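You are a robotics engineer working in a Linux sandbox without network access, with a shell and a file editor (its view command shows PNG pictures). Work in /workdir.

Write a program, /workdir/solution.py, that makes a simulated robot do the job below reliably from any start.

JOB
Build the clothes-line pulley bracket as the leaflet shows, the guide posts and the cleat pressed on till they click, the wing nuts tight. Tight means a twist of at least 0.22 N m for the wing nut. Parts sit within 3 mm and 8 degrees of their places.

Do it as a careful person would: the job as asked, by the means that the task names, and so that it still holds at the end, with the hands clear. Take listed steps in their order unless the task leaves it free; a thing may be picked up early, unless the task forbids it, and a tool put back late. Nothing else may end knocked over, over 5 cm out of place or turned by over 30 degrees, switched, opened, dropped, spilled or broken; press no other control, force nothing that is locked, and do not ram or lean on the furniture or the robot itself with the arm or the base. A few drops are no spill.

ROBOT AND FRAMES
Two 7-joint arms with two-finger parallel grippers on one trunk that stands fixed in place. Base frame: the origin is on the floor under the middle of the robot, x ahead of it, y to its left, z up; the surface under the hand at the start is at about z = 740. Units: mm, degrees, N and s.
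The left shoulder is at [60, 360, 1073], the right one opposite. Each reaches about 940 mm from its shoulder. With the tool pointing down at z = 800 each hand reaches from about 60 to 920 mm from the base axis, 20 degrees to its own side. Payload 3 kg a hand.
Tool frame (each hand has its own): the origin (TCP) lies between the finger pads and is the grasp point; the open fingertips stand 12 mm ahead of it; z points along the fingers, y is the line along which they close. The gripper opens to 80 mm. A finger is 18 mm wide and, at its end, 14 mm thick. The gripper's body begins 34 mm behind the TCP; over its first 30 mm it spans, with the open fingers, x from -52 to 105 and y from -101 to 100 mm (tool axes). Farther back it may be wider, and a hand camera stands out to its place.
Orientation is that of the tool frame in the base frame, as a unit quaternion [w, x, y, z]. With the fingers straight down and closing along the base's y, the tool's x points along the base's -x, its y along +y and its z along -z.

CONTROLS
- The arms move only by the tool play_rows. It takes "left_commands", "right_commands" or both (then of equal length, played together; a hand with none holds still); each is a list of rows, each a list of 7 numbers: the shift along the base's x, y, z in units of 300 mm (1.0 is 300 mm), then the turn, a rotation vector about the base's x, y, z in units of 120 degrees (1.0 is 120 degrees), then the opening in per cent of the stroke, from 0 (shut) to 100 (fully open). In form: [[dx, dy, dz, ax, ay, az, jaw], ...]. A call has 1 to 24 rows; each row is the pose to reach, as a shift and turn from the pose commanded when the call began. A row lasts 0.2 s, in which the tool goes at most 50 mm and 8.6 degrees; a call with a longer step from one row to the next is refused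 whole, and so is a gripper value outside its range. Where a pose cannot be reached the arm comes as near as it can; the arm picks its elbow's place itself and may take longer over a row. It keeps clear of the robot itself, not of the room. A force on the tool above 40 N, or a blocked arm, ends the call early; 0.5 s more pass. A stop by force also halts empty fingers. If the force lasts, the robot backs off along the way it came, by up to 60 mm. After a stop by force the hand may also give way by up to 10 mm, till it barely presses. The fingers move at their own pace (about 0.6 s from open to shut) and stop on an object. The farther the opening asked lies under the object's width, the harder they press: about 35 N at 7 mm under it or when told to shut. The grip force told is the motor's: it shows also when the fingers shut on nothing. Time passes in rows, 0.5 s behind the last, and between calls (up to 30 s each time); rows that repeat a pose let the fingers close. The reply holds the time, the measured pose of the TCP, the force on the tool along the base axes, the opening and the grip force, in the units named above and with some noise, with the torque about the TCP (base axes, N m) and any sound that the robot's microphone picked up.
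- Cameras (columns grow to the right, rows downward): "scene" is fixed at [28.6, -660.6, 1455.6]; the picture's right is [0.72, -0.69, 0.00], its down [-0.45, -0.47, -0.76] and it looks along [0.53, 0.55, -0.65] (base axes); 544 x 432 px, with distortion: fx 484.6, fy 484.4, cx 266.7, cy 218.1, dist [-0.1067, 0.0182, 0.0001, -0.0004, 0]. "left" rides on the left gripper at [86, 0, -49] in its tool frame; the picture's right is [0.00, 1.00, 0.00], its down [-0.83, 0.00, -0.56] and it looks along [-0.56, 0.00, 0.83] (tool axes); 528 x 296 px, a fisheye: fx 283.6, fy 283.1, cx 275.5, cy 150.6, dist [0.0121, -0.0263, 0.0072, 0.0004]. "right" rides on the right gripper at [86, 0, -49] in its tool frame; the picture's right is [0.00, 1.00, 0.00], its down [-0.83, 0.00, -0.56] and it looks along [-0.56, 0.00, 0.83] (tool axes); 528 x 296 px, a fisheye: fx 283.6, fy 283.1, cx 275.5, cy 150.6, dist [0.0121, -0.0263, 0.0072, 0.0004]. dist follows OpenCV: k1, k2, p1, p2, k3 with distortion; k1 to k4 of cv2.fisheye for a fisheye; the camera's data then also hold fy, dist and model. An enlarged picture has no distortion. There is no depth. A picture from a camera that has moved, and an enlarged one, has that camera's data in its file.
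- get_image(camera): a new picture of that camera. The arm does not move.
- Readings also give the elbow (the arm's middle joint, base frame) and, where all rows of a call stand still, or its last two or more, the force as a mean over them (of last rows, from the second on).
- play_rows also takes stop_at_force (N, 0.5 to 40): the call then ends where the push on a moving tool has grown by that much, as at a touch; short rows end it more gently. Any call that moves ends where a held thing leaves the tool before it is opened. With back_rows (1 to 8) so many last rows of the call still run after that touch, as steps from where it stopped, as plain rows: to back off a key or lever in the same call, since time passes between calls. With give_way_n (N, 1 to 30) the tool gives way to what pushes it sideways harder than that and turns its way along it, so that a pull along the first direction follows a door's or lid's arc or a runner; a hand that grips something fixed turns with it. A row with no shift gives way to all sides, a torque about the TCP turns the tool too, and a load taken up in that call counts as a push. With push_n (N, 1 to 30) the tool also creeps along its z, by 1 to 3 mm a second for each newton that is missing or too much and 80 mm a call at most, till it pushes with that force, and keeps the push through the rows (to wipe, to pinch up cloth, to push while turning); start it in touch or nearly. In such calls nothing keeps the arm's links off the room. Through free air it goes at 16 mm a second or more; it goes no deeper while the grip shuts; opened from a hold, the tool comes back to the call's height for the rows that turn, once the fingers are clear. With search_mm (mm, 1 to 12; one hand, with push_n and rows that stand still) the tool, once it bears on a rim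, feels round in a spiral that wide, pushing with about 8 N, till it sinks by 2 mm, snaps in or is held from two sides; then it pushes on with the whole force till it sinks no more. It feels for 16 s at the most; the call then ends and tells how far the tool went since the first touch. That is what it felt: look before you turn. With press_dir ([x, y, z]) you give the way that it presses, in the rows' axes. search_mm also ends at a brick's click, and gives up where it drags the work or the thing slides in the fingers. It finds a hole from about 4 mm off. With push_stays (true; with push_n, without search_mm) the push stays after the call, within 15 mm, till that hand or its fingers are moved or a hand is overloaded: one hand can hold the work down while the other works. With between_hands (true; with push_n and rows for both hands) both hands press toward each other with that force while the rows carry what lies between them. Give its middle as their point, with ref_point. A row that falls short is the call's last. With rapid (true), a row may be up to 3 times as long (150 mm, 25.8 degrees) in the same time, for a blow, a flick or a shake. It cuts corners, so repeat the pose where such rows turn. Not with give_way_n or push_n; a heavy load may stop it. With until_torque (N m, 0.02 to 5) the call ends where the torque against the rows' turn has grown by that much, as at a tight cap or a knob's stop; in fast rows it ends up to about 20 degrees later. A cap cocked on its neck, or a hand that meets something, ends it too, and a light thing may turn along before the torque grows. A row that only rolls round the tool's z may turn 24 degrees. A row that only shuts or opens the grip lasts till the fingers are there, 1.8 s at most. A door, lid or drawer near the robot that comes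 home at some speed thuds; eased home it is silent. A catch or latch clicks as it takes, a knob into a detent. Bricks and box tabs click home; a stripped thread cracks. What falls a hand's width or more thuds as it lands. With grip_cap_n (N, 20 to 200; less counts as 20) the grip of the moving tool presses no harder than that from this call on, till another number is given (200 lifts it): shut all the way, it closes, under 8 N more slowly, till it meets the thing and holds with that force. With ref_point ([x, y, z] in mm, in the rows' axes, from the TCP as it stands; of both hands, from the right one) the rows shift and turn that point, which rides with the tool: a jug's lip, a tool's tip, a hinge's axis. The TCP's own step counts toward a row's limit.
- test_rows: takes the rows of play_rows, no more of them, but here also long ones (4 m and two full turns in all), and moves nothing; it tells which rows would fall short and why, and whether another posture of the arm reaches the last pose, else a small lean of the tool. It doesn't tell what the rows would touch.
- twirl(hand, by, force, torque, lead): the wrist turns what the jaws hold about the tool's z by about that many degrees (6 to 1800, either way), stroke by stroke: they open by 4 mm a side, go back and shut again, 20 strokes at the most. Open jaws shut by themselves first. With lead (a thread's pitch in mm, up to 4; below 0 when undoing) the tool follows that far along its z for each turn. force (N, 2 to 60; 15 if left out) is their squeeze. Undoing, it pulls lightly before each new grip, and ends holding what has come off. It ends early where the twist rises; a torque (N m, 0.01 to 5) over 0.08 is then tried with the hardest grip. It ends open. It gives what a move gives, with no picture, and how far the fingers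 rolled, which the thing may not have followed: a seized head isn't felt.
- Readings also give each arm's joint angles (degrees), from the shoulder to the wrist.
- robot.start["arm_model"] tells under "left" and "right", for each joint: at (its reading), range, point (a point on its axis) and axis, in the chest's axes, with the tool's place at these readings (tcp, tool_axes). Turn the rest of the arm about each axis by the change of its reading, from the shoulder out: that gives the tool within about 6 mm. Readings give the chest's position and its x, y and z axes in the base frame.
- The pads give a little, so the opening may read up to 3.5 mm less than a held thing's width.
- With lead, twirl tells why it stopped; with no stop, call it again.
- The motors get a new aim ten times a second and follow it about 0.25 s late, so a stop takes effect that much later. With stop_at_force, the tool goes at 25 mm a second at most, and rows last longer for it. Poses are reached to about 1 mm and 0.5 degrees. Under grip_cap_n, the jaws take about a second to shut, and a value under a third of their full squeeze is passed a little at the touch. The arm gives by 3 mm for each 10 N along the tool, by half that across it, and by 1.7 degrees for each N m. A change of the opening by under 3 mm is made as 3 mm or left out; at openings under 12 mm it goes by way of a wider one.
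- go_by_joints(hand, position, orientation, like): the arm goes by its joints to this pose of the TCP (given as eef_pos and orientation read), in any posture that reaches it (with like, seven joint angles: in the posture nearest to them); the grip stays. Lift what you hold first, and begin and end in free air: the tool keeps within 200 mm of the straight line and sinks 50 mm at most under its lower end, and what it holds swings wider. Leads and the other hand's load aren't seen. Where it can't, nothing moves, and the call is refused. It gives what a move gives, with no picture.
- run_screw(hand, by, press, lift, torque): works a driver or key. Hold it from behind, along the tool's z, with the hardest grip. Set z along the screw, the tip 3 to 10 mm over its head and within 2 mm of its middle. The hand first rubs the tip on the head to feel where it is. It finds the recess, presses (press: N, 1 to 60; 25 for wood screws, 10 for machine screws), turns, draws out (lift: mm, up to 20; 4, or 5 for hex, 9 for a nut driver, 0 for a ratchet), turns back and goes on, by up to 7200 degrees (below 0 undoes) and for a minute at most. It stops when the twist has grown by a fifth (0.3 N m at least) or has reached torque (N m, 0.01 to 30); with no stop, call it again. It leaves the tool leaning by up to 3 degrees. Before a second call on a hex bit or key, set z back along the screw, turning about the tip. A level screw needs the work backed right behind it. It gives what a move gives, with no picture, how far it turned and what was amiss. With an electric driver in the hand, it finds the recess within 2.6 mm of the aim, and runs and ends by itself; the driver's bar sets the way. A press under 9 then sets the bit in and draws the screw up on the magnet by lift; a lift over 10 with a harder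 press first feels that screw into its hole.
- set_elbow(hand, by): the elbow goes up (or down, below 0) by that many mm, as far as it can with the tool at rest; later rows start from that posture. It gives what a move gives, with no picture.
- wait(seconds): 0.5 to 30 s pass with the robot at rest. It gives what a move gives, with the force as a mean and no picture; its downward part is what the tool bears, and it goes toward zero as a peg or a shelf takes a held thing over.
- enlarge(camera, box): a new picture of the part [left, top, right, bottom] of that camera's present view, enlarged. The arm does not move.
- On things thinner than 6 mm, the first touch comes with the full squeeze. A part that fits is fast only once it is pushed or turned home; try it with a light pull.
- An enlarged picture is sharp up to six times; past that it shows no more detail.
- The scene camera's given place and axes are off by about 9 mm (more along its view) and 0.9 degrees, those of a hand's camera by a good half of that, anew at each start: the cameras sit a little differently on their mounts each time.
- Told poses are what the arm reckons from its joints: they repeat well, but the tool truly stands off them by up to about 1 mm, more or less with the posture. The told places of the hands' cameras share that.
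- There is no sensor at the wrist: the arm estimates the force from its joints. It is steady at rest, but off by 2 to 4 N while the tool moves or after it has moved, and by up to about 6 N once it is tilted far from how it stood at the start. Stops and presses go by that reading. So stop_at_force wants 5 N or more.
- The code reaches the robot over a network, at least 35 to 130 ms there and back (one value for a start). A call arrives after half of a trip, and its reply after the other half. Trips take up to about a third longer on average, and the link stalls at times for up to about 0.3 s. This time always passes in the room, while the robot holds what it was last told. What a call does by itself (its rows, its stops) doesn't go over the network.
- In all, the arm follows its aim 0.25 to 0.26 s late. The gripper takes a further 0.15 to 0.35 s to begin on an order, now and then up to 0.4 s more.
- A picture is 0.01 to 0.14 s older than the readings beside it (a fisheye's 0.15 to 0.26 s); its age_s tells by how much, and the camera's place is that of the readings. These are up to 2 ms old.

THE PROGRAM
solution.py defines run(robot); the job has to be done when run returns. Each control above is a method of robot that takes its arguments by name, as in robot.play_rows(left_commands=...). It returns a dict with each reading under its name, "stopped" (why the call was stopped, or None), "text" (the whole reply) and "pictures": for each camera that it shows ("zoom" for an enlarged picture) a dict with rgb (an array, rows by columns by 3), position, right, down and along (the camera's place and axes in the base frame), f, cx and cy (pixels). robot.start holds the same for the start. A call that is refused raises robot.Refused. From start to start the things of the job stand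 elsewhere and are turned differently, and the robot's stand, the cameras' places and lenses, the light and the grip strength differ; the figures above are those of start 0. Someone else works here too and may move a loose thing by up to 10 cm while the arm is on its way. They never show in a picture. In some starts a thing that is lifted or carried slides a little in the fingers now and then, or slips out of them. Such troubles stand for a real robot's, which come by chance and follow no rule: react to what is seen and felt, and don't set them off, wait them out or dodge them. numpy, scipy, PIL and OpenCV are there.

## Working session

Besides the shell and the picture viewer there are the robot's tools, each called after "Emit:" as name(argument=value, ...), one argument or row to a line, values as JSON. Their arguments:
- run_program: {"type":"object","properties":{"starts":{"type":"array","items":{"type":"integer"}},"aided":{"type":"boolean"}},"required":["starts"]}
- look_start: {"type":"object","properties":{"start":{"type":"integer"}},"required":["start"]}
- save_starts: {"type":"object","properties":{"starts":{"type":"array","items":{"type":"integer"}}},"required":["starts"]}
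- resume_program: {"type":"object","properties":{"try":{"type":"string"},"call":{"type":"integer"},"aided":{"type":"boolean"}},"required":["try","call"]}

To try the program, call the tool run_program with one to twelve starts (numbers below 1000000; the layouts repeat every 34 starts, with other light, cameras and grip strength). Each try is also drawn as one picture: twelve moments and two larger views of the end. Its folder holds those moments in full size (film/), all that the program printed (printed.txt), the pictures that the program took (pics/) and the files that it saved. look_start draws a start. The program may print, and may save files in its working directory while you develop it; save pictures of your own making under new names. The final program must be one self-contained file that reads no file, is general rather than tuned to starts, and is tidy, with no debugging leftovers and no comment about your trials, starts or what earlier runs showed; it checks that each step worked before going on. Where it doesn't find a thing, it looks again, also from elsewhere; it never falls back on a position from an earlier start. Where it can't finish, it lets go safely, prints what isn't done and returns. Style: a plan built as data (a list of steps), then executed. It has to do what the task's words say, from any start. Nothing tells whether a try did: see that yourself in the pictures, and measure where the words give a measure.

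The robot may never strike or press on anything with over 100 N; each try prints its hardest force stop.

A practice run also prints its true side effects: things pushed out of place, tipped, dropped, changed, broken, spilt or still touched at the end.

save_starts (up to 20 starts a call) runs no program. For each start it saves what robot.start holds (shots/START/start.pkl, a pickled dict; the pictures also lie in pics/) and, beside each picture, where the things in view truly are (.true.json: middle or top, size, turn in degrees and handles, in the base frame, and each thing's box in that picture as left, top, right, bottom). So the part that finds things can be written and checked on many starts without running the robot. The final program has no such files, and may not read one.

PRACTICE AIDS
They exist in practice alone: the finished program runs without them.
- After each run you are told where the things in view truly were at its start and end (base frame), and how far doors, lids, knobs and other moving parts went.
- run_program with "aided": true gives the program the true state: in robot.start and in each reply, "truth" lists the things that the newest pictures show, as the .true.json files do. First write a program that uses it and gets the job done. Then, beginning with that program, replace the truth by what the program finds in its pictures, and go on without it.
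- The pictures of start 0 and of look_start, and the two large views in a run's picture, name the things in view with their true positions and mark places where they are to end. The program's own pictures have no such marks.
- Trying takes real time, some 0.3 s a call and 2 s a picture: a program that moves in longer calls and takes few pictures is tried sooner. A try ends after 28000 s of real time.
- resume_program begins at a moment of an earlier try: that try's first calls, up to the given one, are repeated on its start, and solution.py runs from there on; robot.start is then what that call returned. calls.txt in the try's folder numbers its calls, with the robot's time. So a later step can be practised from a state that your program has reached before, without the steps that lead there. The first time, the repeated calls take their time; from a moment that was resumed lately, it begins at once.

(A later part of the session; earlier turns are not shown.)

```bash
cd /workdir; cat src/30_vision* src/35_finding*
```

```text
# ---------------------------------------------------------------- pictures and outline fitting

def camera_pose(picture):
    pose = shift(*picture["position"])
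    axes = np.array([picture["right"], picture["down"], picture["along"]], float).T
    pose[:3, :3] = Rotation.from_matrix(axes).as_matrix()
    return pose


class View:
    """An enlarged picture; `mount` corrects the camera's told place and axes."""

    def __init__(self, picture, mount, fingers):
        self.rgb = np.ascontiguousarray(picture["rgb"])
        self.focal = float(picture["f"])
        self.centre = np.array([picture["cx"], picture["cy"]], float)
        self.size = np.array(self.rgb.shape[1::-1])
        self.told = camera_pose(picture)
        self.remount(mount)
        self.fingers = fingers
        tone = np.log(self.rgb.astype(np.float32) + 25)
        crisp = cv2.GaussianBlur(tone, (0, 0), 1.2) - cv2.GaussianBlur(tone, (0, 0), 4.0)
        self.slopes = [cv2.Sobel(crisp, cv2.CV_32F, *order, scale=1 / 8) for order in ((1, 0), (0, 1))]
        self.grain = max(float(np.median(np.linalg.norm(self.slopes[0], axis=2))), 0.0012)

    @cached_property
    def colours(self):
        """Masks by colour, judged against the wood of the table in this picture."""
        tone = np.log(cv2.GaussianBlur(self.rgb.astype(np.float32), (0, 0), 1) + 10)
        red, yellow, light = tone[..., 0] - tone[..., 1], tone[..., 1] - tone[..., 2], tone[..., 1]
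        warm = (red > 0.04) & (red < 0.45) & (yellow > 0.1) & (yellow < 0.5)
        wood = (np.median(red[warm]), np.median(yellow[warm])) if warm.mean() > 0.05 else (0.17, 0.27)
        red, yellow = red - wood[0], yellow - wood[1]
        masks = {"green": (red < -0.33) & (yellow > -0.15), "red": (red > 0.25) & (red > yellow + 0.25)}
        masks["brass"] = (yellow > 0.2) & (red > -0.2) & ~masks["red"]
        masks["grey"] = (red + yellow < -0.22) & ~masks["green"]
        masks["other"] = masks["green"] | masks["red"] | masks["brass"] | masks["grey"]
        masks["wood"] = ~masks["other"] & (light > np.median(light[warm] if warm.any() else light) - 0.55)
        round_about = cv2.medianBlur(np.clip(light * 40, 0, 255).astype(np.uint8), 75) / 40
        masks["dark"] = masks["grey"] & (light < round_about - 0.25)
        return masks

    def beside(self, others, margin=4):
        """Where neither the fingers nor these things are in the way."""
        free = np.ones(self.rgb.shape[:2], bool)
        for thing, pixels in [*((other, margin) for other in others), (self.fingers, 12)]:
            free &= cv2.dilate(self.silhouette(*thing), np.ones((2 * pixels + 1,) * 2, np.uint8)) == 0
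        return free

    def remount(self, mount):
        self.camera = self.camera_for(mount)

    def camera_for(self, mount):
        return self.told @ nudged(np.eye(4), mount)

    def pixels(self, pose, points, camera=None):
        local = carry(inverse(self.camera if camera is None else camera) @ pose, points)
        return self.centre + self.focal * local[..., :2] / np.maximum(local[..., 2:], 1.0)

    def on_level(self, pixels, z):
        flat = (np.asarray(pixels, float) - self.centre) / self.focal
        rays = np.concatenate([flat, np.ones_like(flat[..., :1])], -1) @ self.camera[:3, :3].T
        eye = place_of(self.camera)
        return eye + rays * (z - eye[2]) / np.minimum(rays[..., 2:], -1e-3)

    def scale_at(self, point):
        """Pixels per mm."""
        return self.focal / carry(inverse(self.camera), point)[2]

    def edges(self, shape, pose, others=()):
        """Points (in the shape's frame), pixels, normals and weights of the edges in this picture."""
        eye = place_of(self.camera)
        points, tangents, weights = shape.edges(carry(inverse(pose), eye))
        pixels = self.pixels(pose, points)
        ahead = self.pixels(pose, points + 0.1 * tangents) - pixels
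        span = np.linalg.norm(ahead, axis=1) + 1e-9
        weights = weights * np.minimum(1, span / np.percentile(span, 80))
        seen = ((pixels > 4) & (pixels < self.size - 5)).all(1)
        for other, other_pose in [*others, self.fingers]:
            back = inverse(other_pose)
            seen &= ~other.hides(carry(back @ pose, points), carry(back, eye))
        return points[seen], pixels[seen], (ahead[:, ::-1] * (1, -1) / span[:, None])[seen], weights[seen]

    def nearest_edges(self, pixels, normals, reach):
        """For each point, how far along its normal the picture has an edge, and how surely (0 to 1)."""
        steps = np.arange(-math.ceil(reach) - 1, math.ceil(reach) + 2)
        where = (pixels[:, None] + steps[None, :, None] * normals[:, None]).astype(np.float32)
        across, down = (cv2.remap(slope, where, None, cv2.INTER_LINEAR) for slope in self.slopes)
        nx, ny = normals[:, None, None, 0], normals[:, None, None, 1]
        strength = np.linalg.norm(across * nx + down * ny, axis=2)
        clean = strength - 1.2 * np.linalg.norm(across * ny - down * nx, axis=2)
        before, here, after = strength[:, :-2], strength[:, 1:-1], strength[:, 2:]
        sure = np.clip(clean[:, 1:-1] / (4 * self.grain) - 0.3, 0, 1) * ((here >= before) & (here > after))
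        merit = sure * np.sqrt(here) * np.exp(-0.5 * (steps[1:-1] / reach) ** 2)
        pick = np.arange(len(pixels)), merit.argmax(1)
        bend = np.minimum(before[pick] + after[pick] - 2 * here[pick], -1e-9)
        fine = np.clip(0.5 * (before[pick] - after[pick]) / bend, -0.5, 0.5)
        return steps[1:-1][pick[1]] + fine, sure[pick]

    def silhouette(self, shape, pose):
        mask = np.zeros(self.rgb.shape[:2], np.uint8)
        for corners in shape.pieces:
            pixels = np.clip(self.pixels(pose, corners), -9000, 9000)
            cv2.fillConvexPoly(mask, cv2.convexHull(np.round(pixels).astype(np.int32)), 1)
        return mask


@dataclass(eq=False)
class Sight:
    """A shape in a picture; pose_of gives its pose from the parameters of a fit."""
    view: View
    shape: Shape
    pose_of: Callable
    others: tuple = ()


def fit_outline(sights, leeway, reaches=(2.5, 1.5, 0.8, 0.5, 0.4), mount_of=None, first=None):
    """The parameters, each kept within about its leeway, for which the shapes' edges lie on the pictures'."""
    leeway = np.array(leeway, float)
    values = np.zeros(len(leeway)) if first is None else first
    for reach in reaches:
        matches, weights = [], []
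        for sight in sights:
            view, pose = sight.view, sight.pose_of(values)
            if mount_of:
                view.remount(mount_of(values))
            points, pixels, normals, shares = view.edges(sight.shape, pose, sight.others)
            if len(points) < 8:
                continue
            scale = view.scale_at(carry(pose, points.mean(0)))
            offsets, sure = view.nearest_edges(pixels, normals, max(2.0, reach * scale))
            matches.append((view, sight.pose_of, points, normals / scale, pixels + offsets[:, None] * normals))
            weights += list(shares * sure)
        if not matches:
            break

        def misses(trial):
            return np.concatenate([
                ((view.pixels(pose_of(trial), points, mount_of and view.camera_for(mount_of(trial))) - goal)
                 * normals).sum(1) for view, pose_of, points, normals, goal in matches])

        base, start = misses(values), values.copy()
        slopes = np.array([(misses(values + step) - base) / 1e-3 for step in 1e-3 * np.eye(len(values))]).T
        for width in (1.0, 0.5, 0.3, 0.3):
            trust = weights / (1 + ((base + slopes @ (values - start)) / (width * reach)) ** 2) / 0.3 ** 2
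            normal = slopes.T @ (slopes * trust[:, None]) + np.diag(leeway ** -2)
            values = np.linalg.solve(normal, slopes.T @ (trust * (slopes @ start - base)))
    return values


def support(shape, view, pose, others=(), within=0.45):
    """The share of the shape's edges that the picture shows within so many mm."""
    points, pixels, normals, weights = view.edges(shape, pose, others)
    if len(points) < 8:
        return 0.0
    reach = max(1.5, within * view.scale_at(carry(pose, points.mean(0))))
    offsets, sure = view.nearest_edges(pixels, normals, reach)
    return float((weights * sure * (np.abs(offsets) <= reach)).sum() / weights.sum())


def refine(shape, views, pose, leeway, others=(), frame=None, **options):
    """The pose fitted to the pictures, with a leeway (0 holds it) for each shift and turn, in the frame if given."""
    frame = shift(*place_of(pose)) if frame is None else frame
    free, local = np.flatnonzero(leeway), inverse(frame) @ pose

    def pose_of(values):
        change = np.zeros(6)
        change[free] = values
        return frame @ shift(*change[:3]) @ turn(*change[3:]) @ local

    sights = [Sight(view, shape, pose_of, others) for view in views]
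    return pose_of(fit_outline(sights, np.array(leeway, float)[free], **options))


def best_matches(shape, view, poses, reach, others=(), count=4):
    """Slides each pose up to `reach` mm over the picture; the best few, moved to where they match."""
    pitch, bins = 3, 12
    scale = view.scale_at(place_of(poses[0]))
    span = max(1, round(reach * scale / pitch))
    across, down = view.slopes
    xx, xy, yy = (across * across).sum(2), (across * down).sum(2), (down * down).sum(2)
    maps = []
    for angle in np.arange(bins) * math.pi / bins:
        along = xx * math.cos(angle) ** 2 + xy * math.sin(2 * angle) + yy * math.sin(angle) ** 2
        clean = np.sqrt(np.maximum(along, 0)) - 1.5 * np.sqrt(np.maximum(xx + yy - along, 0))
        sure = cv2.dilate(np.clip(clean / (5 * view.grain) - 0.4, 0, 1), np.ones((5, 5), np.uint8))
        maps.append(np.pad(cv2.GaussianBlur(sure, (0, 0), 1.5)[::pitch, ::pitch], span + 1))
    windows = np.lib.stride_tricks.sliding_window_view(np.array(maps), (2 * span + 1,) * 2, axis=(1, 2))
    found = []
    for pose in poses:
        points, pixels, normals, weights = view.edges(shape, pose, others)
        if len(points) < 8:
            continue
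        some = slice(None, None, 1 + len(points) // 200)
        columns, rows = np.round(pixels[some] / pitch).astype(int).T + 1
        which = np.round(np.arctan2(normals[some, 1], normals[some, 0]) * bins / math.pi).astype(int) % bins
        scores = np.tensordot(weights[some] / weights[some].sum(), windows[which, rows, columns], 1)
        row, column = np.unravel_index(scores.argmax(), scores.shape)
        middle = carry(pose, points.mean(0))
        there = view.on_level(view.pixels(np.eye(4), middle) + pitch * np.array([column - span, row - span]),
                              middle[2])
        found.append((float(scores.max()), shift(*(there - middle)) @ pose))
    return [pose for _, pose in sorted(found, key=lambda match: -match[0])[:count]]


# ---------------------------------------------------------------- finding things

class Grid:
    """Square cells over the table; rows run along x, columns along y."""
    LOW, HIGH = np.array([100.0, -900.0]), np.array([1300.0, 900.0])

    def __init__(self, cell):
        self.cell = cell
        self.size = tuple(np.round((self.HIGH - self.LOW) / cell).astype(int))
        self.places = self.LOW + cell * np.stack(np.indices(self.size), -1)

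    def index(self, points):
        cells = np.round((np.asarray(points)[..., :2] - self.LOW) / self.cell).astype(int)
        return np.clip(cells[..., 0], 0, self.size[0] - 1), np.clip(cells[..., 1], 0, self.size[1] - 1)

    def disc(self, radius):
        return cv2.getStructuringElement(cv2.MORPH_ELLIPSE, (2 * round(radius / self.cell) + 1,) * 2)

    def tally(self, views, height, others=()):
        """For each cell at that height, how many views show wood there and how many show something else."""
        points = np.dstack([self.places, np.full(self.size, TABLE + height)])
        counts = np.zeros((2, *self.size), np.float32)
        for view in views:
            where = np.clip(view.pixels(np.eye(4), points), -9, 9999).astype(np.float32)
            free = view.beside(others, 8)
            for count, colour in zip(counts, ("wood", "other")):
                count += cv2.remap((view.colours[colour] & free).astype(np.float32), where, None, cv2.INTER_LINEAR)
        return counts


def find_patch(views, height, filled, bare, yaws, avoid=()):
    """The pose at which the `filled` rectangles (x, x, y, y) show no wood and the `bare` ones do, and how well."""
    grid = Grid(4.0)
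    wood, other = grid.tally(views, height)
    picture = np.where(other + wood > 0, (other - wood) / np.maximum(other + wood, 1) / 2, -0.1)
    picture = picture.astype(np.float32)
    for pose, (x0, x1, y0, y1) in avoid:
        local = (grid.places - pose[:2, 3]) @ pose[:2, :2]
        picture[((local > (x0, y0)) & (local < (x1, y1))).all(-1)] = -0.2
    offsets = grid.cell * (np.stack(np.indices((131, 131)), -1) - 65)
    best = -1.0, None
    for yaw in yaws:
        local = offsets @ turn(z=yaw)[:2, :2]
        inner, outer = (np.any([((local >= (x0, y0)) & (local <= (x1, y1))).all(-1) for x0, x1, y0, y1 in boxes], 0)
                        for boxes in (filled, bare))
        pattern = (inner / inner.sum() - outer / outer.sum()).astype(np.float32)
        scores = cv2.filter2D(picture, -1, pattern, borderType=cv2.BORDER_CONSTANT)
        if scores.max() > best[0]:
            place = grid.places[np.unravel_index(scores.argmax(), scores.shape)]
            best = float(scores.max()), shift(*place, TABLE) @ turn(z=yaw)
    return best


def find_strip(views, height, half_length, half_width, avoid):
    x, y = half_length, half_width
    bare = [(-x, x, y + 5, y + 17), (-x, x, -y - 17, -y - 5), (x + 8, x + 40, -y, y), (-x - 40, -x - 8, -y, y)]
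    return find_patch(views, height, [(-x, x, 2 - y, y - 2)], bare, range(0, 180, 2), avoid)


def mean_support(shape, views, pose, within, others=()):
    counts = [len(view.edges(shape, pose, others)[0]) + 1e-6 for view in views]
    return float(np.average([support(shape, view, pose, others, within) for view in views], weights=counts))


def find_leaflet(views):
    bare = [(-22, -6, -200, 200), (-10, 25, 216, 250), (-10, 25, -250, -216)]
    score, pose = find_patch(views, 0, [(4, 40, -204, 204)], bare, range(-24, 25, 2))
    if score < 0.6:
        raise Trouble("the leaflet was not seen")
    return refine(SHAPES["leaflet"], views, pose, (8, 15, 0, 0, 0, 2), reaches=(12, 8, 6, 4, 3))


def find_bracket(views, leaflet, last, shape):
    def best_of(guesses):
        fits = [refine(shape, views, guess, (15, 15, 0, 0, 0, 2), reaches=(10, 7, 5, 3, 2)) for guess in guesses]
        return max(((mean_support(shape, views, fit, 2), fit) for fit in fits), key=lambda match: match[0])

    score, pose = (0, None) if last is None else best_of([raised(last, TABLE - last[2, 3])])
    if score < 0.7:
        _, strip = find_strip(views, DECK, 199, 17.5, [(leaflet, (0, 400, -260, 260))])
        score, pose = best_of([strip @ turn(z=yaw) @ shift(along) for yaw in (0, 180) for along in (-16, 0, 16, 32)])
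    if score < 0.5:
        raise Trouble("the bracket was not seen")
    return pose


def find_bar(views, leaflet, bracket):
    shape = SHAPES["bar"]
    avoid = [(leaflet, (0, 400, -260, 260)), (bracket, (-215, 205, -24, 24))]
    score, pose = find_strip(views, 20, 140, 12.5, avoid)
    if score < 0.6:
        return None
    fits = [refine(shape, views, raised(pose, height), (12, 12, 0, 0, 0, 2), reaches=(8, 6, 4, 3, 2))
            for height in (14, 0)]
    return max(fits, key=lambda fit: mean_support(shape, views, fit, 1.5) + 0.1 * (fit[2, 3] > TABLE + 1))


def overlap(name, view, pose, others):
    """How well the part's silhouette agrees with the patch of its colour there."""
    size = 2 * round(4 * view.scale_at(place_of(pose))) + 1
    outline = view.silhouette(SHAPES[name], pose)
    counted = (cv2.dilate(outline, np.ones((size, size), np.uint8)) > 0) & view.beside(others, 0)
    colour = KINDS[name].colour
    masks = [view.colours[colour]] + ([view.colours["dark"]] if colour == "grey" else [])
    return max((mask & (outline > 0))[counted].sum() / max((mask | (outline > 0))[counted].sum(), 1) for mask in masks)


def merit(name, view, pose, others):
    """From 0 to 1, how surely the picture shows the part at that pose."""
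    return 0.6 * support(SHAPES[name], view, pose, others) + 0.4 * overlap(name, view, pose, others)


def identify(names, view, place, reach, others, step=15):
    """The merit, name and pose of the best explanation for what lies near the place."""
    found = [(0.0, names[0], shift(*place))]
    for name in names:
        shape = SHAPES[name]
        for pose in best_matches(shape, view, resting_poses(name, place, step), reach, others, count=5):
            spin = 0 if KINDS[name].round and abs(pose[2, 2]) > 0.9 else 12
            pose = refine(shape, [view], pose, (3, 3, 0, 0, 0, spin), others)
            found.append((merit(name, view, pose, others), name, pose))
    return max(found, key=lambda match: match[0])


def identify_bar(view, pose, reach, others):
    """The support and pose of the keeper bar near that pose, on its blocks or on the table."""
    shape, flat = SHAPES["bar"], on_table("bar", pose)
    guesses = [raised(flat, height) @ turn(z=yaw) for height in (0, 14) for yaw in (-4, -2, 0, 2, 4)]
    fits = [refine(shape, [view], guess, (3, 3, 0, 0, 0, 2), others)
            for guess in best_matches(shape, view, guesses, reach, others, count=6)]
    return max(((support(shape, view, fit, others, 0.8), fit) for fit in fits), key=lambda match: match[0])


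def blobs(view, others):
    """Colour, place and area of each patch that has the size of a part."""
    free = view.beside(others)
    for colour in ("green", "red", "brass", "grey", "dark"):
        mask = cv2.morphologyEx(view.colours[colour].astype(np.uint8), cv2.MORPH_OPEN, np.ones((3, 3), np.uint8))
        mask = cv2.morphologyEx(mask & free, cv2.MORPH_CLOSE, np.ones((5, 5), np.uint8))
        _, _, stats, centres = cv2.connectedComponentsWithStats(mask)
        for (left, top, wide, high, count), centre in zip(stats[1:], centres[1:]):
            place = view.on_level(centre, TABLE + 10)
            area = count / view.scale_at(place) ** 2
            whole = min(left, top) > 0 and (np.array([left + wide, top + high]) < view.size).all()
            low, high = {"green": (700, 6000), "red": (250, 1800)}.get(colour, (90, 1100))
            if whole and low < area < high:
                yield "grey" if colour == "dark" else colour, place


@dataclass(eq=False)
class Part:
    name: str
    pose: np.ndarray
    merit: float = 1.0

    @property
    def middle(self):
        return middle_of(self.name, self.pose)


def find_parts(views, others, possible):
    """The small parts that the views show at possible places, the surest first."""
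    sightings = [(length((place - place_of(view.camera))[:2]), colour, place, view)
                 for view in views for colour, place in blobs(view, others) if possible(place)]
    parts = []
    for _, colour, place, view in sorted(sightings, key=lambda sighting: sighting[0]):
        if any(part.merit > 0.7 and length((part.middle - place)[:2]) < 18 for part in parts):
            continue
        names = [name for name, kind in KINDS.items() if kind.colour == colour and name != "bar"]
        score, name, pose = identify(names, view, place, 8, others, step=20)
        if score > 0.5:
            parts.append(Part(name, pose, score))
    kept = []
    for part in sorted(parts, key=lambda part: -part.merit):
        if all(length((part.middle - other.middle)[:2]) > 18 for other in kept):
            kept.append(part)
    return kept


def open_end_down(view, pose):
    """A post's pose, ends swapped if need be, and how plainly its seam tells: it lies farther from the open end."""
    eye = carry(inverse(pose), place_of(view.camera))
    angles = math.atan2(eye[1], eye[0]) + np.radians(np.arange(-56, 57, 2))
    heights = np.arange(6, 15.01, 0.05)
    points = np.stack(np.broadcast_arrays(7 * np.cos(angles)[:, None], 7 * np.sin(angles)[:, None], heights), -1)
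    tone = np.log(view.rgb.astype(np.float32).mean(2) + 15)
    strip = cv2.remap(tone, view.pixels(pose, points).astype(np.float32), None, cv2.INTER_LINEAR)
    lines = cv2.GaussianBlur(strip, (0, 0), 2, sigmaY=4) - cv2.GaussianBlur(strip, (0, 0), 8, sigmaY=4)
    strength = np.sqrt((lines ** 2).mean(0))
    right, wrong = (strength[np.abs(heights - height) < 0.8].max() for height in (12.45, 8.55))
    return (pose, right / wrong) if right > wrong else (pose @ shift(z=21) @ turn(x=180), wrong / right)


def camera_mount(sights):
    """How a hand's camera really sits, from sights of that hand's pads at several openings."""
    leeway, marks = np.array([5, 5, 5, 0.4, 0.4, 0.4]), []
    for sight in sights:
        view, shape, pose = sight.view, sight.shape, sight.pose_of(None)
        ray = place_of(pose) - place_of(view.camera)
        guesses = [shift(*(share * ray)) @ pose for share in np.linspace(-0.18, 0.18, 19)]
        fits = [refine(shape, [view], guess, (4, 4, 4, 0.7, 0.7, 0.7), reaches=(2.5, 1.5, 1, 0.6, 0.4))
                for guess in best_matches(shape, view, guesses, 24, count=5)]
        points, pixels, _, _ = view.edges(shape, max(fits, key=lambda fit: support(shape, view, fit)))
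        marks.append((view, pose, points[::20], pixels[::20]))

    def misses(mount):
        return np.concatenate([mount / leeway] + [(view.pixels(pose, points, view.camera_for(mount)) - pixels).ravel()
                                                  for view, pose, points, pixels in marks])

    first = least_squares(misses, np.zeros(6), loss="soft_l1").x
    mount = fit_outline(sights, leeway, (1.5, 1, 0.6, 0.4, 0.3, 0.3), lambda values: values, first)
    if min(support(sight.shape, sight.view, sight.pose_of(None)) for sight in sights) < 0.6:
        raise Trouble("a camera did not see its own fingers well")
    return mount


def seated(name, view, seat, highest, others):
    """The support and the pose of the best match for the part anywhere on the axis of its seat."""
    shape, yaws = SHAPES[name], range(0, 180, 10) if name == "nut" else [0]
    poses = [seat @ shift(z=z) @ turn(z=yaw) for z in np.arange(-1, highest + 0.1, 1.0) for yaw in yaws]
    poses.sort(key=lambda pose: -support(shape, view, pose, others, within=0.8))
    leeway = (0.2, 0.2, 1.5, 0, 0, 0 if KINDS[name].round else 6)
    fits = [refine(shape, [view], pose, leeway, others, reaches=(1.2, 0.8, 0.5, 0.4)) for pose in poses[:3]]
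    return max(((support(shape, view, fit, others), fit) for fit in fits), key=lambda match: match[0])


def in_hand(name, view, tool, held):
    """The support and the pose, in the tool's frame, of a part that may have slid since it was taken."""
    shape, pads, leans = SHAPES[name], tool @ shift(z=3), 0.25 if name == "bar" else 1
    firm = refine(shape, [view], tool @ held, (0.2, 0.2, 0.1, 0, leans, 0.3), frame=pads, reaches=(1.2, 0.8, 0.5, 0.4))
    guesses = [pads @ shift(z=z) @ turn(y=lean * leans) @ shift(z=-3) @ held
               for z in np.arange(-1.5, 11, 1.5) for lean in range(-30, 31, 6)]
    guesses.sort(key=lambda guess: -support(shape, view, guess, within=1.0))
    slid = [refine(shape, [view], guess, (0.1, 0.2, 2, 0, 5, 0.3), frame=pads, reaches=(1.5, 1, 0.6, 0.4))
            for guess in guesses[:4]]
    pose = max([firm] + slid, key=lambda fit: support(shape, view, fit) + 0.06 * (fit is firm))
    return support(shape, view, pose), inverse(tool) @ pose
```

```bash
cd /workdir; cat src/40_arm* src/50_world*
```

```text
# ---------------------------------------------------------------- one arm

def skin(corners, spacing):
    """Points all over the hull of the corners."""
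    points = []
    for triangle in corners[ConvexHull(corners).simplices]:
        count = math.ceil(max(length(side) for side in triangle - np.roll(triangle, 1, axis=0)) / spacing * 2)
        shares = np.array([(a, b, count - a - b) for a in range(count + 1) for b in range(count + 1 - a)])
        points.append(shares @ triangle / count)
    points = np.vstack(points)
    _, firsts = np.unique(np.round(points / spacing), axis=0, return_index=True)
    return np.vstack([corners, points[firsts]])


PAD = np.vstack([box((-8.72, 8.72), (0, 9.46), (-5.49,)),
                 *(box((-4.31 - out, 4.31 + out), (0, 9.46), (7.59 + up,)) for out, up in arc(4.41))])
STEM = np.vstack([box((-9, 9), (8, 17), (-5.5,)), box((-12, 12), (12, 38), (-36,))])
FINGER = [box((-9, 9), (0, 14), (-6, 12)), STEM]
FINGER_SKIN = np.vstack([skin(piece, 4) for piece in FINGER])
HAND_SKIN = np.vstack([
    skin(np.vstack([box((-30, 30), (-101, 101), (-34,)), box((-52, 52), (-101, 101), (-45, -115))]), 9),
    skin(slab([(70, -56), (91, -44), (101, -53), (106, -62), (118, -80), (90, -100), (40, -115)], 46), 9),
    skin(np.vstack([lathe((58, -115), (58, -275), sides=12), lathe((70, -130), (70, -200), x=20, sides=12)]), 25),
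])


def both_fingers(points, opening):
    one = points + (0, opening / 2, 0)
    return [one, one * (1, -1, 1)]


@lru_cache(maxsize=None)
def fingers_shape(opening):
    """The fingers, a little too large, for hiding what lies behind them."""
    grown = [piece + 0.6 * np.sign(piece - piece.mean(0)) for piece in FINGER]
    return Shape([side for piece in grown for side in both_fingers(piece, opening)], spacing=50)


@lru_cache(maxsize=None)
def hand_skin(opening):
    return np.vstack([HAND_SKIN, *both_fingers(FINGER_SKIN, opening)])


@lru_cache(maxsize=None)
def floor_for(tilt):
    """The lowest height of the TCP at which a hand with this tilt stays off the table."""
    return TABLE + 1.2 - carry(tool_pose((0, 0, 0), 0, tilt), hand_skin(0))[:, 2].min()


STIFFNESS = 2.6         # N for each mm that the hand is told to go past what it meets
TWIST_GIVE = 1.7        # degrees for each N m
ROLL_LAG = 0.25         # degrees by which a free roll stays behind its aim


class Arm:
    def __init__(self, robot, hand, heard):
        start = robot.start
        self.robot, self.hand = robot, hand
        self.side = 1 if hand == "left" else -1
        chest = shift(*start["chest position"])
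        chest[:3, :3] = np.array(start["chest axes"]).T
        self.kinematics = Kinematics(start["arm_model"][hand], chest)
        self.heard = heard
        self._note(start)
        self.aim = self.pose
        self.jaw = 80.0
        self.mount = np.zeros(6)
        self.lens = start["pictures"][hand]
        self.camera = inverse(self.pose) @ camera_pose(self.lens)

    def _note(self, reply):
        def reading(name):
            return np.array(reply[f"{self.hand}_{name}"], float)
        self.pose = shift(*reading("eef_pos"))
        self.pose[:3, :3] = Rotation.from_quat(np.roll(reading("orientation"), -1)).as_matrix()
        self.joints, self.force, self.moment = reading("joint angles"), reading("force"), reading("moment")
        self.width = float(reading("gripper_width"))
        self.heard += [line for line in reply["text"].splitlines() if line.startswith("heard")]
        return reply

    def call(self, name, **arguments):
        try:
            return self._note(getattr(self.robot, name)(**arguments))
        except self.robot.Refused as refusal:
            raise Trouble(f"the robot refused a move: {refusal}") from refusal

    def play(self, poses, **options):
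        """Plays one row for each pose; True if the call ended early."""
        rows = [[*((place_of(pose) - place_of(self.aim)) / 300), *(turn_between(self.aim, pose) / 120),
                 self.jaw / 0.8] for pose in poses]
        reply = self.call("play_rows", **{f"{self.hand}_commands": np.array(rows).tolist()}, **options)
        stopped = bool(reply["stopped"]) or "out of reach" in reply["text"]
        self.aim = self.pose if stopped else poses[-1]
        if "push_n" in options:
            self.aim = raised(self.pose, -max(0.0, self.force[2]) / STIFFNESS)
        return stopped

    def glide(self, *poses, step=45.0, rest=0, **options):
        """Goes through the poses in straight lines."""
        path = [self.aim]
        for pose in poses:
            start = path[-1]
            change = np.r_[place_of(pose) - place_of(start), turn_between(start, pose)]
            count = max(1, math.ceil(max(length(change[:3]) / step, length(change[3:]) / 8.2)))
            path += [nudged(start, change * (k + 1) / count) for k in range(count)]
        path += [path[-1]] * rest
        return any(self.play(path[first:first + 24], **options) for first in range(1, len(path), 24))

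    def roll(self, angle, lift=0.0, axis=None, rest=0, **options):
        """Lifts the hand a little and then rolls it about an upright axis, by default through the TCP."""
        start, about = raised(self.aim, lift), shift(*(place_of(self.aim) if axis is None else axis))
        angles = np.linspace(0, angle, 1 + math.ceil(abs(angle) / 22.5))[0 if lift or not angle else 1:]
        return self.play([about @ turn(z=part) @ inverse(about) @ start for part in [*angles, *[angle] * rest]],
                         **options)

    def twist(self):
        """The torque against a clockwise roll, from the reading and from how far the wrist gives."""
        return (self.moment[2] + (turn_between(self.aim, self.pose)[2] - ROLL_LAG) / TWIST_GIVE) / 2

    def set_jaw(self, opening, **options):
        self.jaw = float(np.clip(opening, 0, 80))
        return self.play([self.aim], **options)

    def swing(self, pose, joints):
        """Goes to the pose by the joints, into the given posture."""
        orientation = np.roll(Rotation.from_matrix(pose[:3, :3]).as_quat(), 1)
        reply = self.call("go_by_joints", hand=self.hand, position=place_of(pose).tolist(),
                          orientation=orientation.tolist(), like=joints.tolist())
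        self.aim = self.pose if reply["stopped"] else pose
        return reply["stopped"]

    def lens_pixel(self, x, y):
        """Where a direction (x, y, 1) in the camera's frame lies in its fisheye picture."""
        lens, radius = self.lens, math.hypot(x, y) + 1e-9
        angle = math.atan(radius)
        bent = angle * (1 + sum(k * angle ** (2 * n + 2) for n, k in enumerate(lens["dist"])))
        return lens["cx"] + lens["f"] * bent * x / radius, lens["cy"] + lens["fy"] * bent * y / radius

    def look(self, point, radius):
        """An enlarged picture that reaches about `radius` mm round the point."""
        local = carry(inverse(self.pose @ self.camera @ nudged(np.eye(4), self.mount)), point)
        x, y, half = np.array([local[0], local[1], radius]) / max(local[2], 20.0)
        rows, columns = self.lens["rgb"].shape[:2]
        (left, one), (right, other) = self.lens_pixel(x - half, y), self.lens_pixel(x + half, y)
        row = np.clip((one + other) / 2, 5, rows - 5)
        frame = np.clip(left, 0, columns - 20), row - 5, np.clip(right, 20, columns), row + 5
        reply = self.robot.enlarge(camera=self.hand, box=[int(round(value)) for value in frame])
        return View(reply["pictures"]["zoom"], self.mount, (fingers_shape(round(self.width)), self.pose))

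    def calibrate(self):
        """Learns how the camera sits, by looking at the pads."""
        sights = []
        for opening in (12, 44, 80):
            self.set_jaw(opening)
            view = self.look(carry(self.pose, (0, 0, 3)), opening / 2 + 27)
            view.fingers = Shape(both_fingers(STEM, self.width), spacing=50), self.pose
            pads = Shape(both_fingers(PAD, self.width), spacing=0.5)
            sights.append(Sight(view, pads, lambda _, pose=self.pose: pose))
        self.mount = camera_mount(sights)


# ---------------------------------------------------------------- what stands where

class World:
    """The things on the table, and from them a map of heights that the hand has to stay above."""

    def __init__(self):
        self.grid = Grid(2.0)
        self.leaflet = self.bracket = self.rest = None
        self.loose = []
        self.fitted = {}
        self.table = np.ones(self.grid.size, bool)
        self.clutter = np.zeros(self.grid.size, bool)
        self.bare = np.zeros(self.grid.size, bool)
        self.next_stands = {-1: math.inf, 1: math.inf}

    def things(self, without=None):
        """Shapes and poses of all that is known."""
        named = [("leaflet", self.leaflet), ("bracket", self.bracket), ("rest", self.rest),
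                 *((step.name, self.bracket @ pose) for step, pose in self.fitted.items()),
                 *((part.name, part.pose) for part in self.loose if part is not without)]
        return [(SHAPES[name], pose) for name, pose in named if pose is not None]

    def around(self, place, radius, without=None):
        """The known things that come within the radius of the place, and so may hide it."""
        def near(shape, pose):
            local = carry(inverse(pose), place)
            return length(local - np.clip(local, shape.corners.min(0), shape.corners.max(0))) < radius
        return [thing for thing in self.things(without) if near(*thing)]

    def read_table(self, views):
        """Finds the table's outline and what unknown things stand on it."""
        grid = self.grid
        wood, other = grid.tally(views, 0, self.things())
        plain = cv2.morphologyEx((wood > 0.5).astype(np.uint8), cv2.MORPH_OPEN, grid.disc(20))
        _, labels, stats, _ = cv2.connectedComponentsWithStats(plain)
        large = 1 + np.flatnonzero(stats[1:, cv2.CC_STAT_AREA] * grid.cell ** 2 > 150 ** 2)
        if not len(large):
            raise Trouble("the table was not seen")
        outline = cv2.convexHull(cv2.findNonZero(np.isin(labels, large).astype(np.uint8)))
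        table = cv2.fillConvexPoly(np.zeros(grid.size, np.uint8), outline, 1)
        strange = ((other > 0.5) & (wood < 0.5)).astype(np.uint8)
        self.table = table > 0
        self.clutter = cv2.morphologyEx(strange & cv2.erode(table, grid.disc(10)), cv2.MORPH_OPEN, grid.disc(4)) > 0
        self.bare = cv2.erode(table, grid.disc(50)) > 0
        self.read_stands(wood > 0.5)

    def from_leaflet(self):
        """For each cell, how far it lies behind the leaflet's foot and how far to its side."""
        return np.moveaxis((self.grid.places - self.leaflet[:2, 3]) @ self.leaflet[:2, :2], -1, 0)

    def read_stands(self, wood):
        """Finds where other stands begin, in line with the leaflet: there is wood before them and none behind."""
        depth, across = self.from_leaflet()
        lanes = np.floor(across / 20)
        before, behind = (set(lanes[wood & (depth > near) & (depth < far)]) for near, far in ((-35, -8), (25, 110)))
        taken = before - behind
        for border in (20 * lane for lane in taken if lane - 1 in taken and abs(lane) > 15):
            side = int(np.sign(border))
            self.next_stands[side] = min(self.next_stands[side], abs(border) - 45)

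    def could_hold_part(self, place):
        """True on the table, but not behind the leaflet's face or amid unknown things."""
        local = carry(inverse(self.leaflet), place)
        rim = self.grid.index(place + ring(38, 0))
        return (self.table[self.grid.index(place)] and not (local[0] > 0 and abs(local[1]) < 213)
                and self.clutter[rim].mean() < 0.6)

    def heights(self, without=None):
        grid = self.grid
        heights = np.where(self.clutter, 46, 0).astype(np.float32)
        for part in self.loose:
            heights[np.linalg.norm(grid.places - part.middle[:2], axis=2) < 55] = 0
        for shape, pose in self.things(without):
            if shape is SHAPES["leaflet"]:
                continue
            for piece in shape.pieces:
                corners = carry(pose, piece)
                outline = cv2.convexHull(np.stack(grid.index(corners)[::-1], -1).astype(np.int32))
                covered = cv2.fillConvexPoly(np.zeros(grid.size, np.uint8), outline, 1) > 0
                heights[covered] = np.maximum(heights[covered], corners[:, 2].max() - TABLE)
        if self.leaflet is not None:
            depth, across = self.from_leaflet()
            stand = (np.abs(across) < 211) | (across > self.next_stands[1]) | (-across > self.next_stands[-1])
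            behind = stand & (depth > -2) & (depth < 200)
            heights[behind] = np.minimum(8 + 1.9 * depth[behind], 310)
        return Heights(grid, cv2.dilate(heights, grid.disc(4)) + TABLE)


@dataclass
class Heights:
    grid: Grid
    tops: np.ndarray

    def gap(self, points):
        """How far the lowest of the points stays above the things; the bare table asks for less room."""
        tops = self.tops[self.grid.index(points)]
        return float((points[:, 2] - tops - np.where(tops > TABLE, 3, 0)).min())

    def hand_gap(self, pose, opening):
        return self.gap(carry(pose, hand_skin(round(opening))))

    def arm_gap(self, arm, joints, opening):
        pose, points, _ = arm.kinematics.forward(joints)
        forearm = [points[5] + share * (points[3] - points[5]) + ring(70, -50, sides=8) for share in (0, 0.3, 0.6)]
        return min(self.hand_gap(pose, opening), self.gap(np.vstack(forearm)))

    @cached_property
    def room(self):
        """For each cell, the distance to the nearest thing."""
        return self.grid.cell * cv2.distanceTransform((self.tops <= TABLE).astype(np.uint8), cv2.DIST_L2, 3)


# ---------------------------------------------------------------- choosing grips and places

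CRUISE = TABLE + 150


@dataclass
class Reach:
    """A pose of a hand, with the postures at it and straight above it at cruising height."""
    arm: Arm
    pose: np.ndarray
    joints: np.ndarray
    above: np.ndarray

    @property
    def strain(self):
        return max(self.arm.kinematics.strain(joints) for joints in (self.joints, self.above))


def cruising(pose):
    return raised(pose, max(0.0, CRUISE - pose[2, 3]))


def reach_for(arm, pose, opening, heights):
    """None unless the hand can come down to the pose without touching anything."""
    if heights.hand_gap(pose, opening) < 0:
        return None
    joints = arm.kinematics.posture(pose)
    above = None if joints is None else arm.kinematics.solve(cruising(pose), joints, relax=False)
    if above is None or min(joints[3], above[3]) < 38 or heights.arm_gap(arm, joints, opening) < -0.5:
        return None
    return Reach(arm, pose, joints, above)


def easiest(options, enough=4):
    """Of (cost, Reach or None, ...) tuples in rising cost, the best among the first few that can be reached."""
    found = []
    for option in options:
        if option[1] is not None:
            found.append(option)
            if len(found) >= enough:
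                break
    return min(found, key=lambda option: option[0] + option[1].strain, default=None)


@dataclass
class Grip:
    name: str
    pose: np.ndarray
    heading: float
    tilt: float
    widths: tuple           # the least and the most between the pads when they hold
    opening: float          # on the way down
    held: np.ndarray        # the part's pose in the tool's frame
    taken: np.ndarray       # the same when the fingers shut


def grips_on(name, pose, tilts):
    """Every grip with level jaws on the part."""
    kind, lean = KINDS[name], lean_of(pose)
    waist = kind.waists[0] if lean < 45 else kind.waists[1] if lean < 150 else 7
    if not kind.round:
        closings = [(bearing(pose[:3, axis]), width, waist) for axis, width in enumerate(kind.widths[:2]) if width]
    elif 45 < lean < 135:
        closings = [(bearing(pose[:3, 2]) + 90, kind.widths[0], waist)]
    else:
        closings = [(angle, kind.widths[0], waist) for angle in range(0, 180, 15)]
    if 75 < lean < 105:
        closings.append((bearing(pose[:3, 2]), kind.widths[2], kind.widths[2] / 2))
    return [grip_at(name, pose, (0, 0, along), closing + side, tilt, (width - 4.5, width + 2.5), 15)
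            for tilt in tilts for closing, width, along in closings for side in (-90, 90)]


def rough_grips_on(name, pose, tilts):
    """Tight grips from every side, good enough for carrying the part out of a corner."""
    middle = carry(inverse(pose), middle_of(name, pose))
    grips = [grip_at(name, pose, middle, heading, tilt, (1.5, 60), 8) for tilt in tilts for heading in range(0, 360, 15)]
    return [grip for grip in grips if grip.opening < 75]


def grip_at(name, pose, point, heading, tilt, widths, slack):
    tool = tool_pose(carry(pose, point), heading, tilt) @ shift(z=-3)
    tool = raised(tool, max(0.0, floor_for(tilt) - tool[2, 3]))
    held = inverse(tool) @ pose
    corners = carry(held, SHAPES[name].corners)
    return Grip(name, tool, wrapped(heading), tilt, widths, 2 * np.abs(corners[:, 1]).max() + slack, held, held)


def turns_left(name, pose):
    """The quarter turns that the part is from standing upright."""
    lean = lean_of(pose)
    if name == "pulley":
        lean = min(lean, 180 - lean)
    return 0 if lean <= KINDS[name].steady + 1 else 1 if lean < 125 else 2


def awkward(arm, pose):
    """A quick guess at how hard the pose is for the arm."""
    wrist = place_of(pose) - 207 * pose[:3, 2] - arm.kinematics.shoulder
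    roll = abs(wrapped(bearing(pose[:3, 0]) - bearing(wrist) - 180))
    return 0.2 * max(0.0, length(wrist) - 650) + 0.08 * roll


def easiest_grip(arms, grips, heights, enough=4):
    """The (cost, Reach, Grip) that suits one of the arms best."""
    pairs = sorted(((awkward(arm, grip.pose) + 0.3 * abs(grip.tilt), arm, grip) for arm in arms for grip in grips),
                   key=lambda pair: pair[0])
    return easiest(((cost, reach_for(arm, grip.pose, grip.opening, heights), grip) for cost, arm, grip in pairs), enough)


def stroke_start(reach, heights):
    """The same place with the wrist wound up for a clockwise stroke; None if the hand has no room to roll."""
    kinematics = reach.arm.kinematics
    sense = np.sign(kinematics.forward(reach.joints)[2][6, 2])
    for past_middle in (105, 90, 120):
        wound = (kinematics.low[6] + kinematics.high[6]) / 2 + sense * past_middle
        pose = reach.pose @ turn(z=sense * (reach.joints[6] - wound))
        if all(heights.hand_gap(pose @ turn(z=angle), 52) >= 0 for angle in range(-25, 230, 15)):
            return Reach(reach.arm, pose, np.r_[reach.joints[:6], wound], np.r_[reach.above[:6], wound])
    return None


def setting_down(grip, tilt):
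    """The tool's pose over the origin, heading 0, for letting go at that tilt; and how far the part then falls."""
    name, tool = grip.name, tool_pose((0, 0, 0), 0, tilt)
    part = tool @ grip.held
    tool = shift(*(place_of(on_table(name, part)) - place_of(part) - middle_of(name, part) * (1, 1, 0))) @ tool
    fall = max(0.0, floor_for(tilt) - tool[2, 3])
    return raised(tool, fall), fall


def tilt_for_turning(grip):
    """The tilt that brings the part a quarter turn nearer to upright, or None."""
    name = grip.name
    goal = turns_left(name, grip.pose @ grip.held) - 1
    options = []
    for tilt in range(-27, 61):
        tool, fall = setting_down(grip, tilt)
        lean = lean_of(tool @ grip.held)
        off = abs(lean - 90) if goal else min(lean, 180 - lean) if name == "pulley" else lean
        if off <= (25 if goal else KINDS[name].steady) and fall <= (9 if goal else 0.5):
            options.append((off + 2 * fall + 0.6 * max(0, tilt - 56), tilt))
    return min(options)[1] if options and goal >= 0 else None


def settled(name, pose):
    """The resting pose that the part falls into from this one."""
    poses = resting_poses(name, middle_of(name, pose), 5)
    axes = [2] if KINDS[name].round else [0, 2]
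    return max(poses, key=lambda rest: rest[:3, 2] @ pose[:3, 2] + abs(rest[:3, axes[0]] @ pose[:3, axes[0]]))
```

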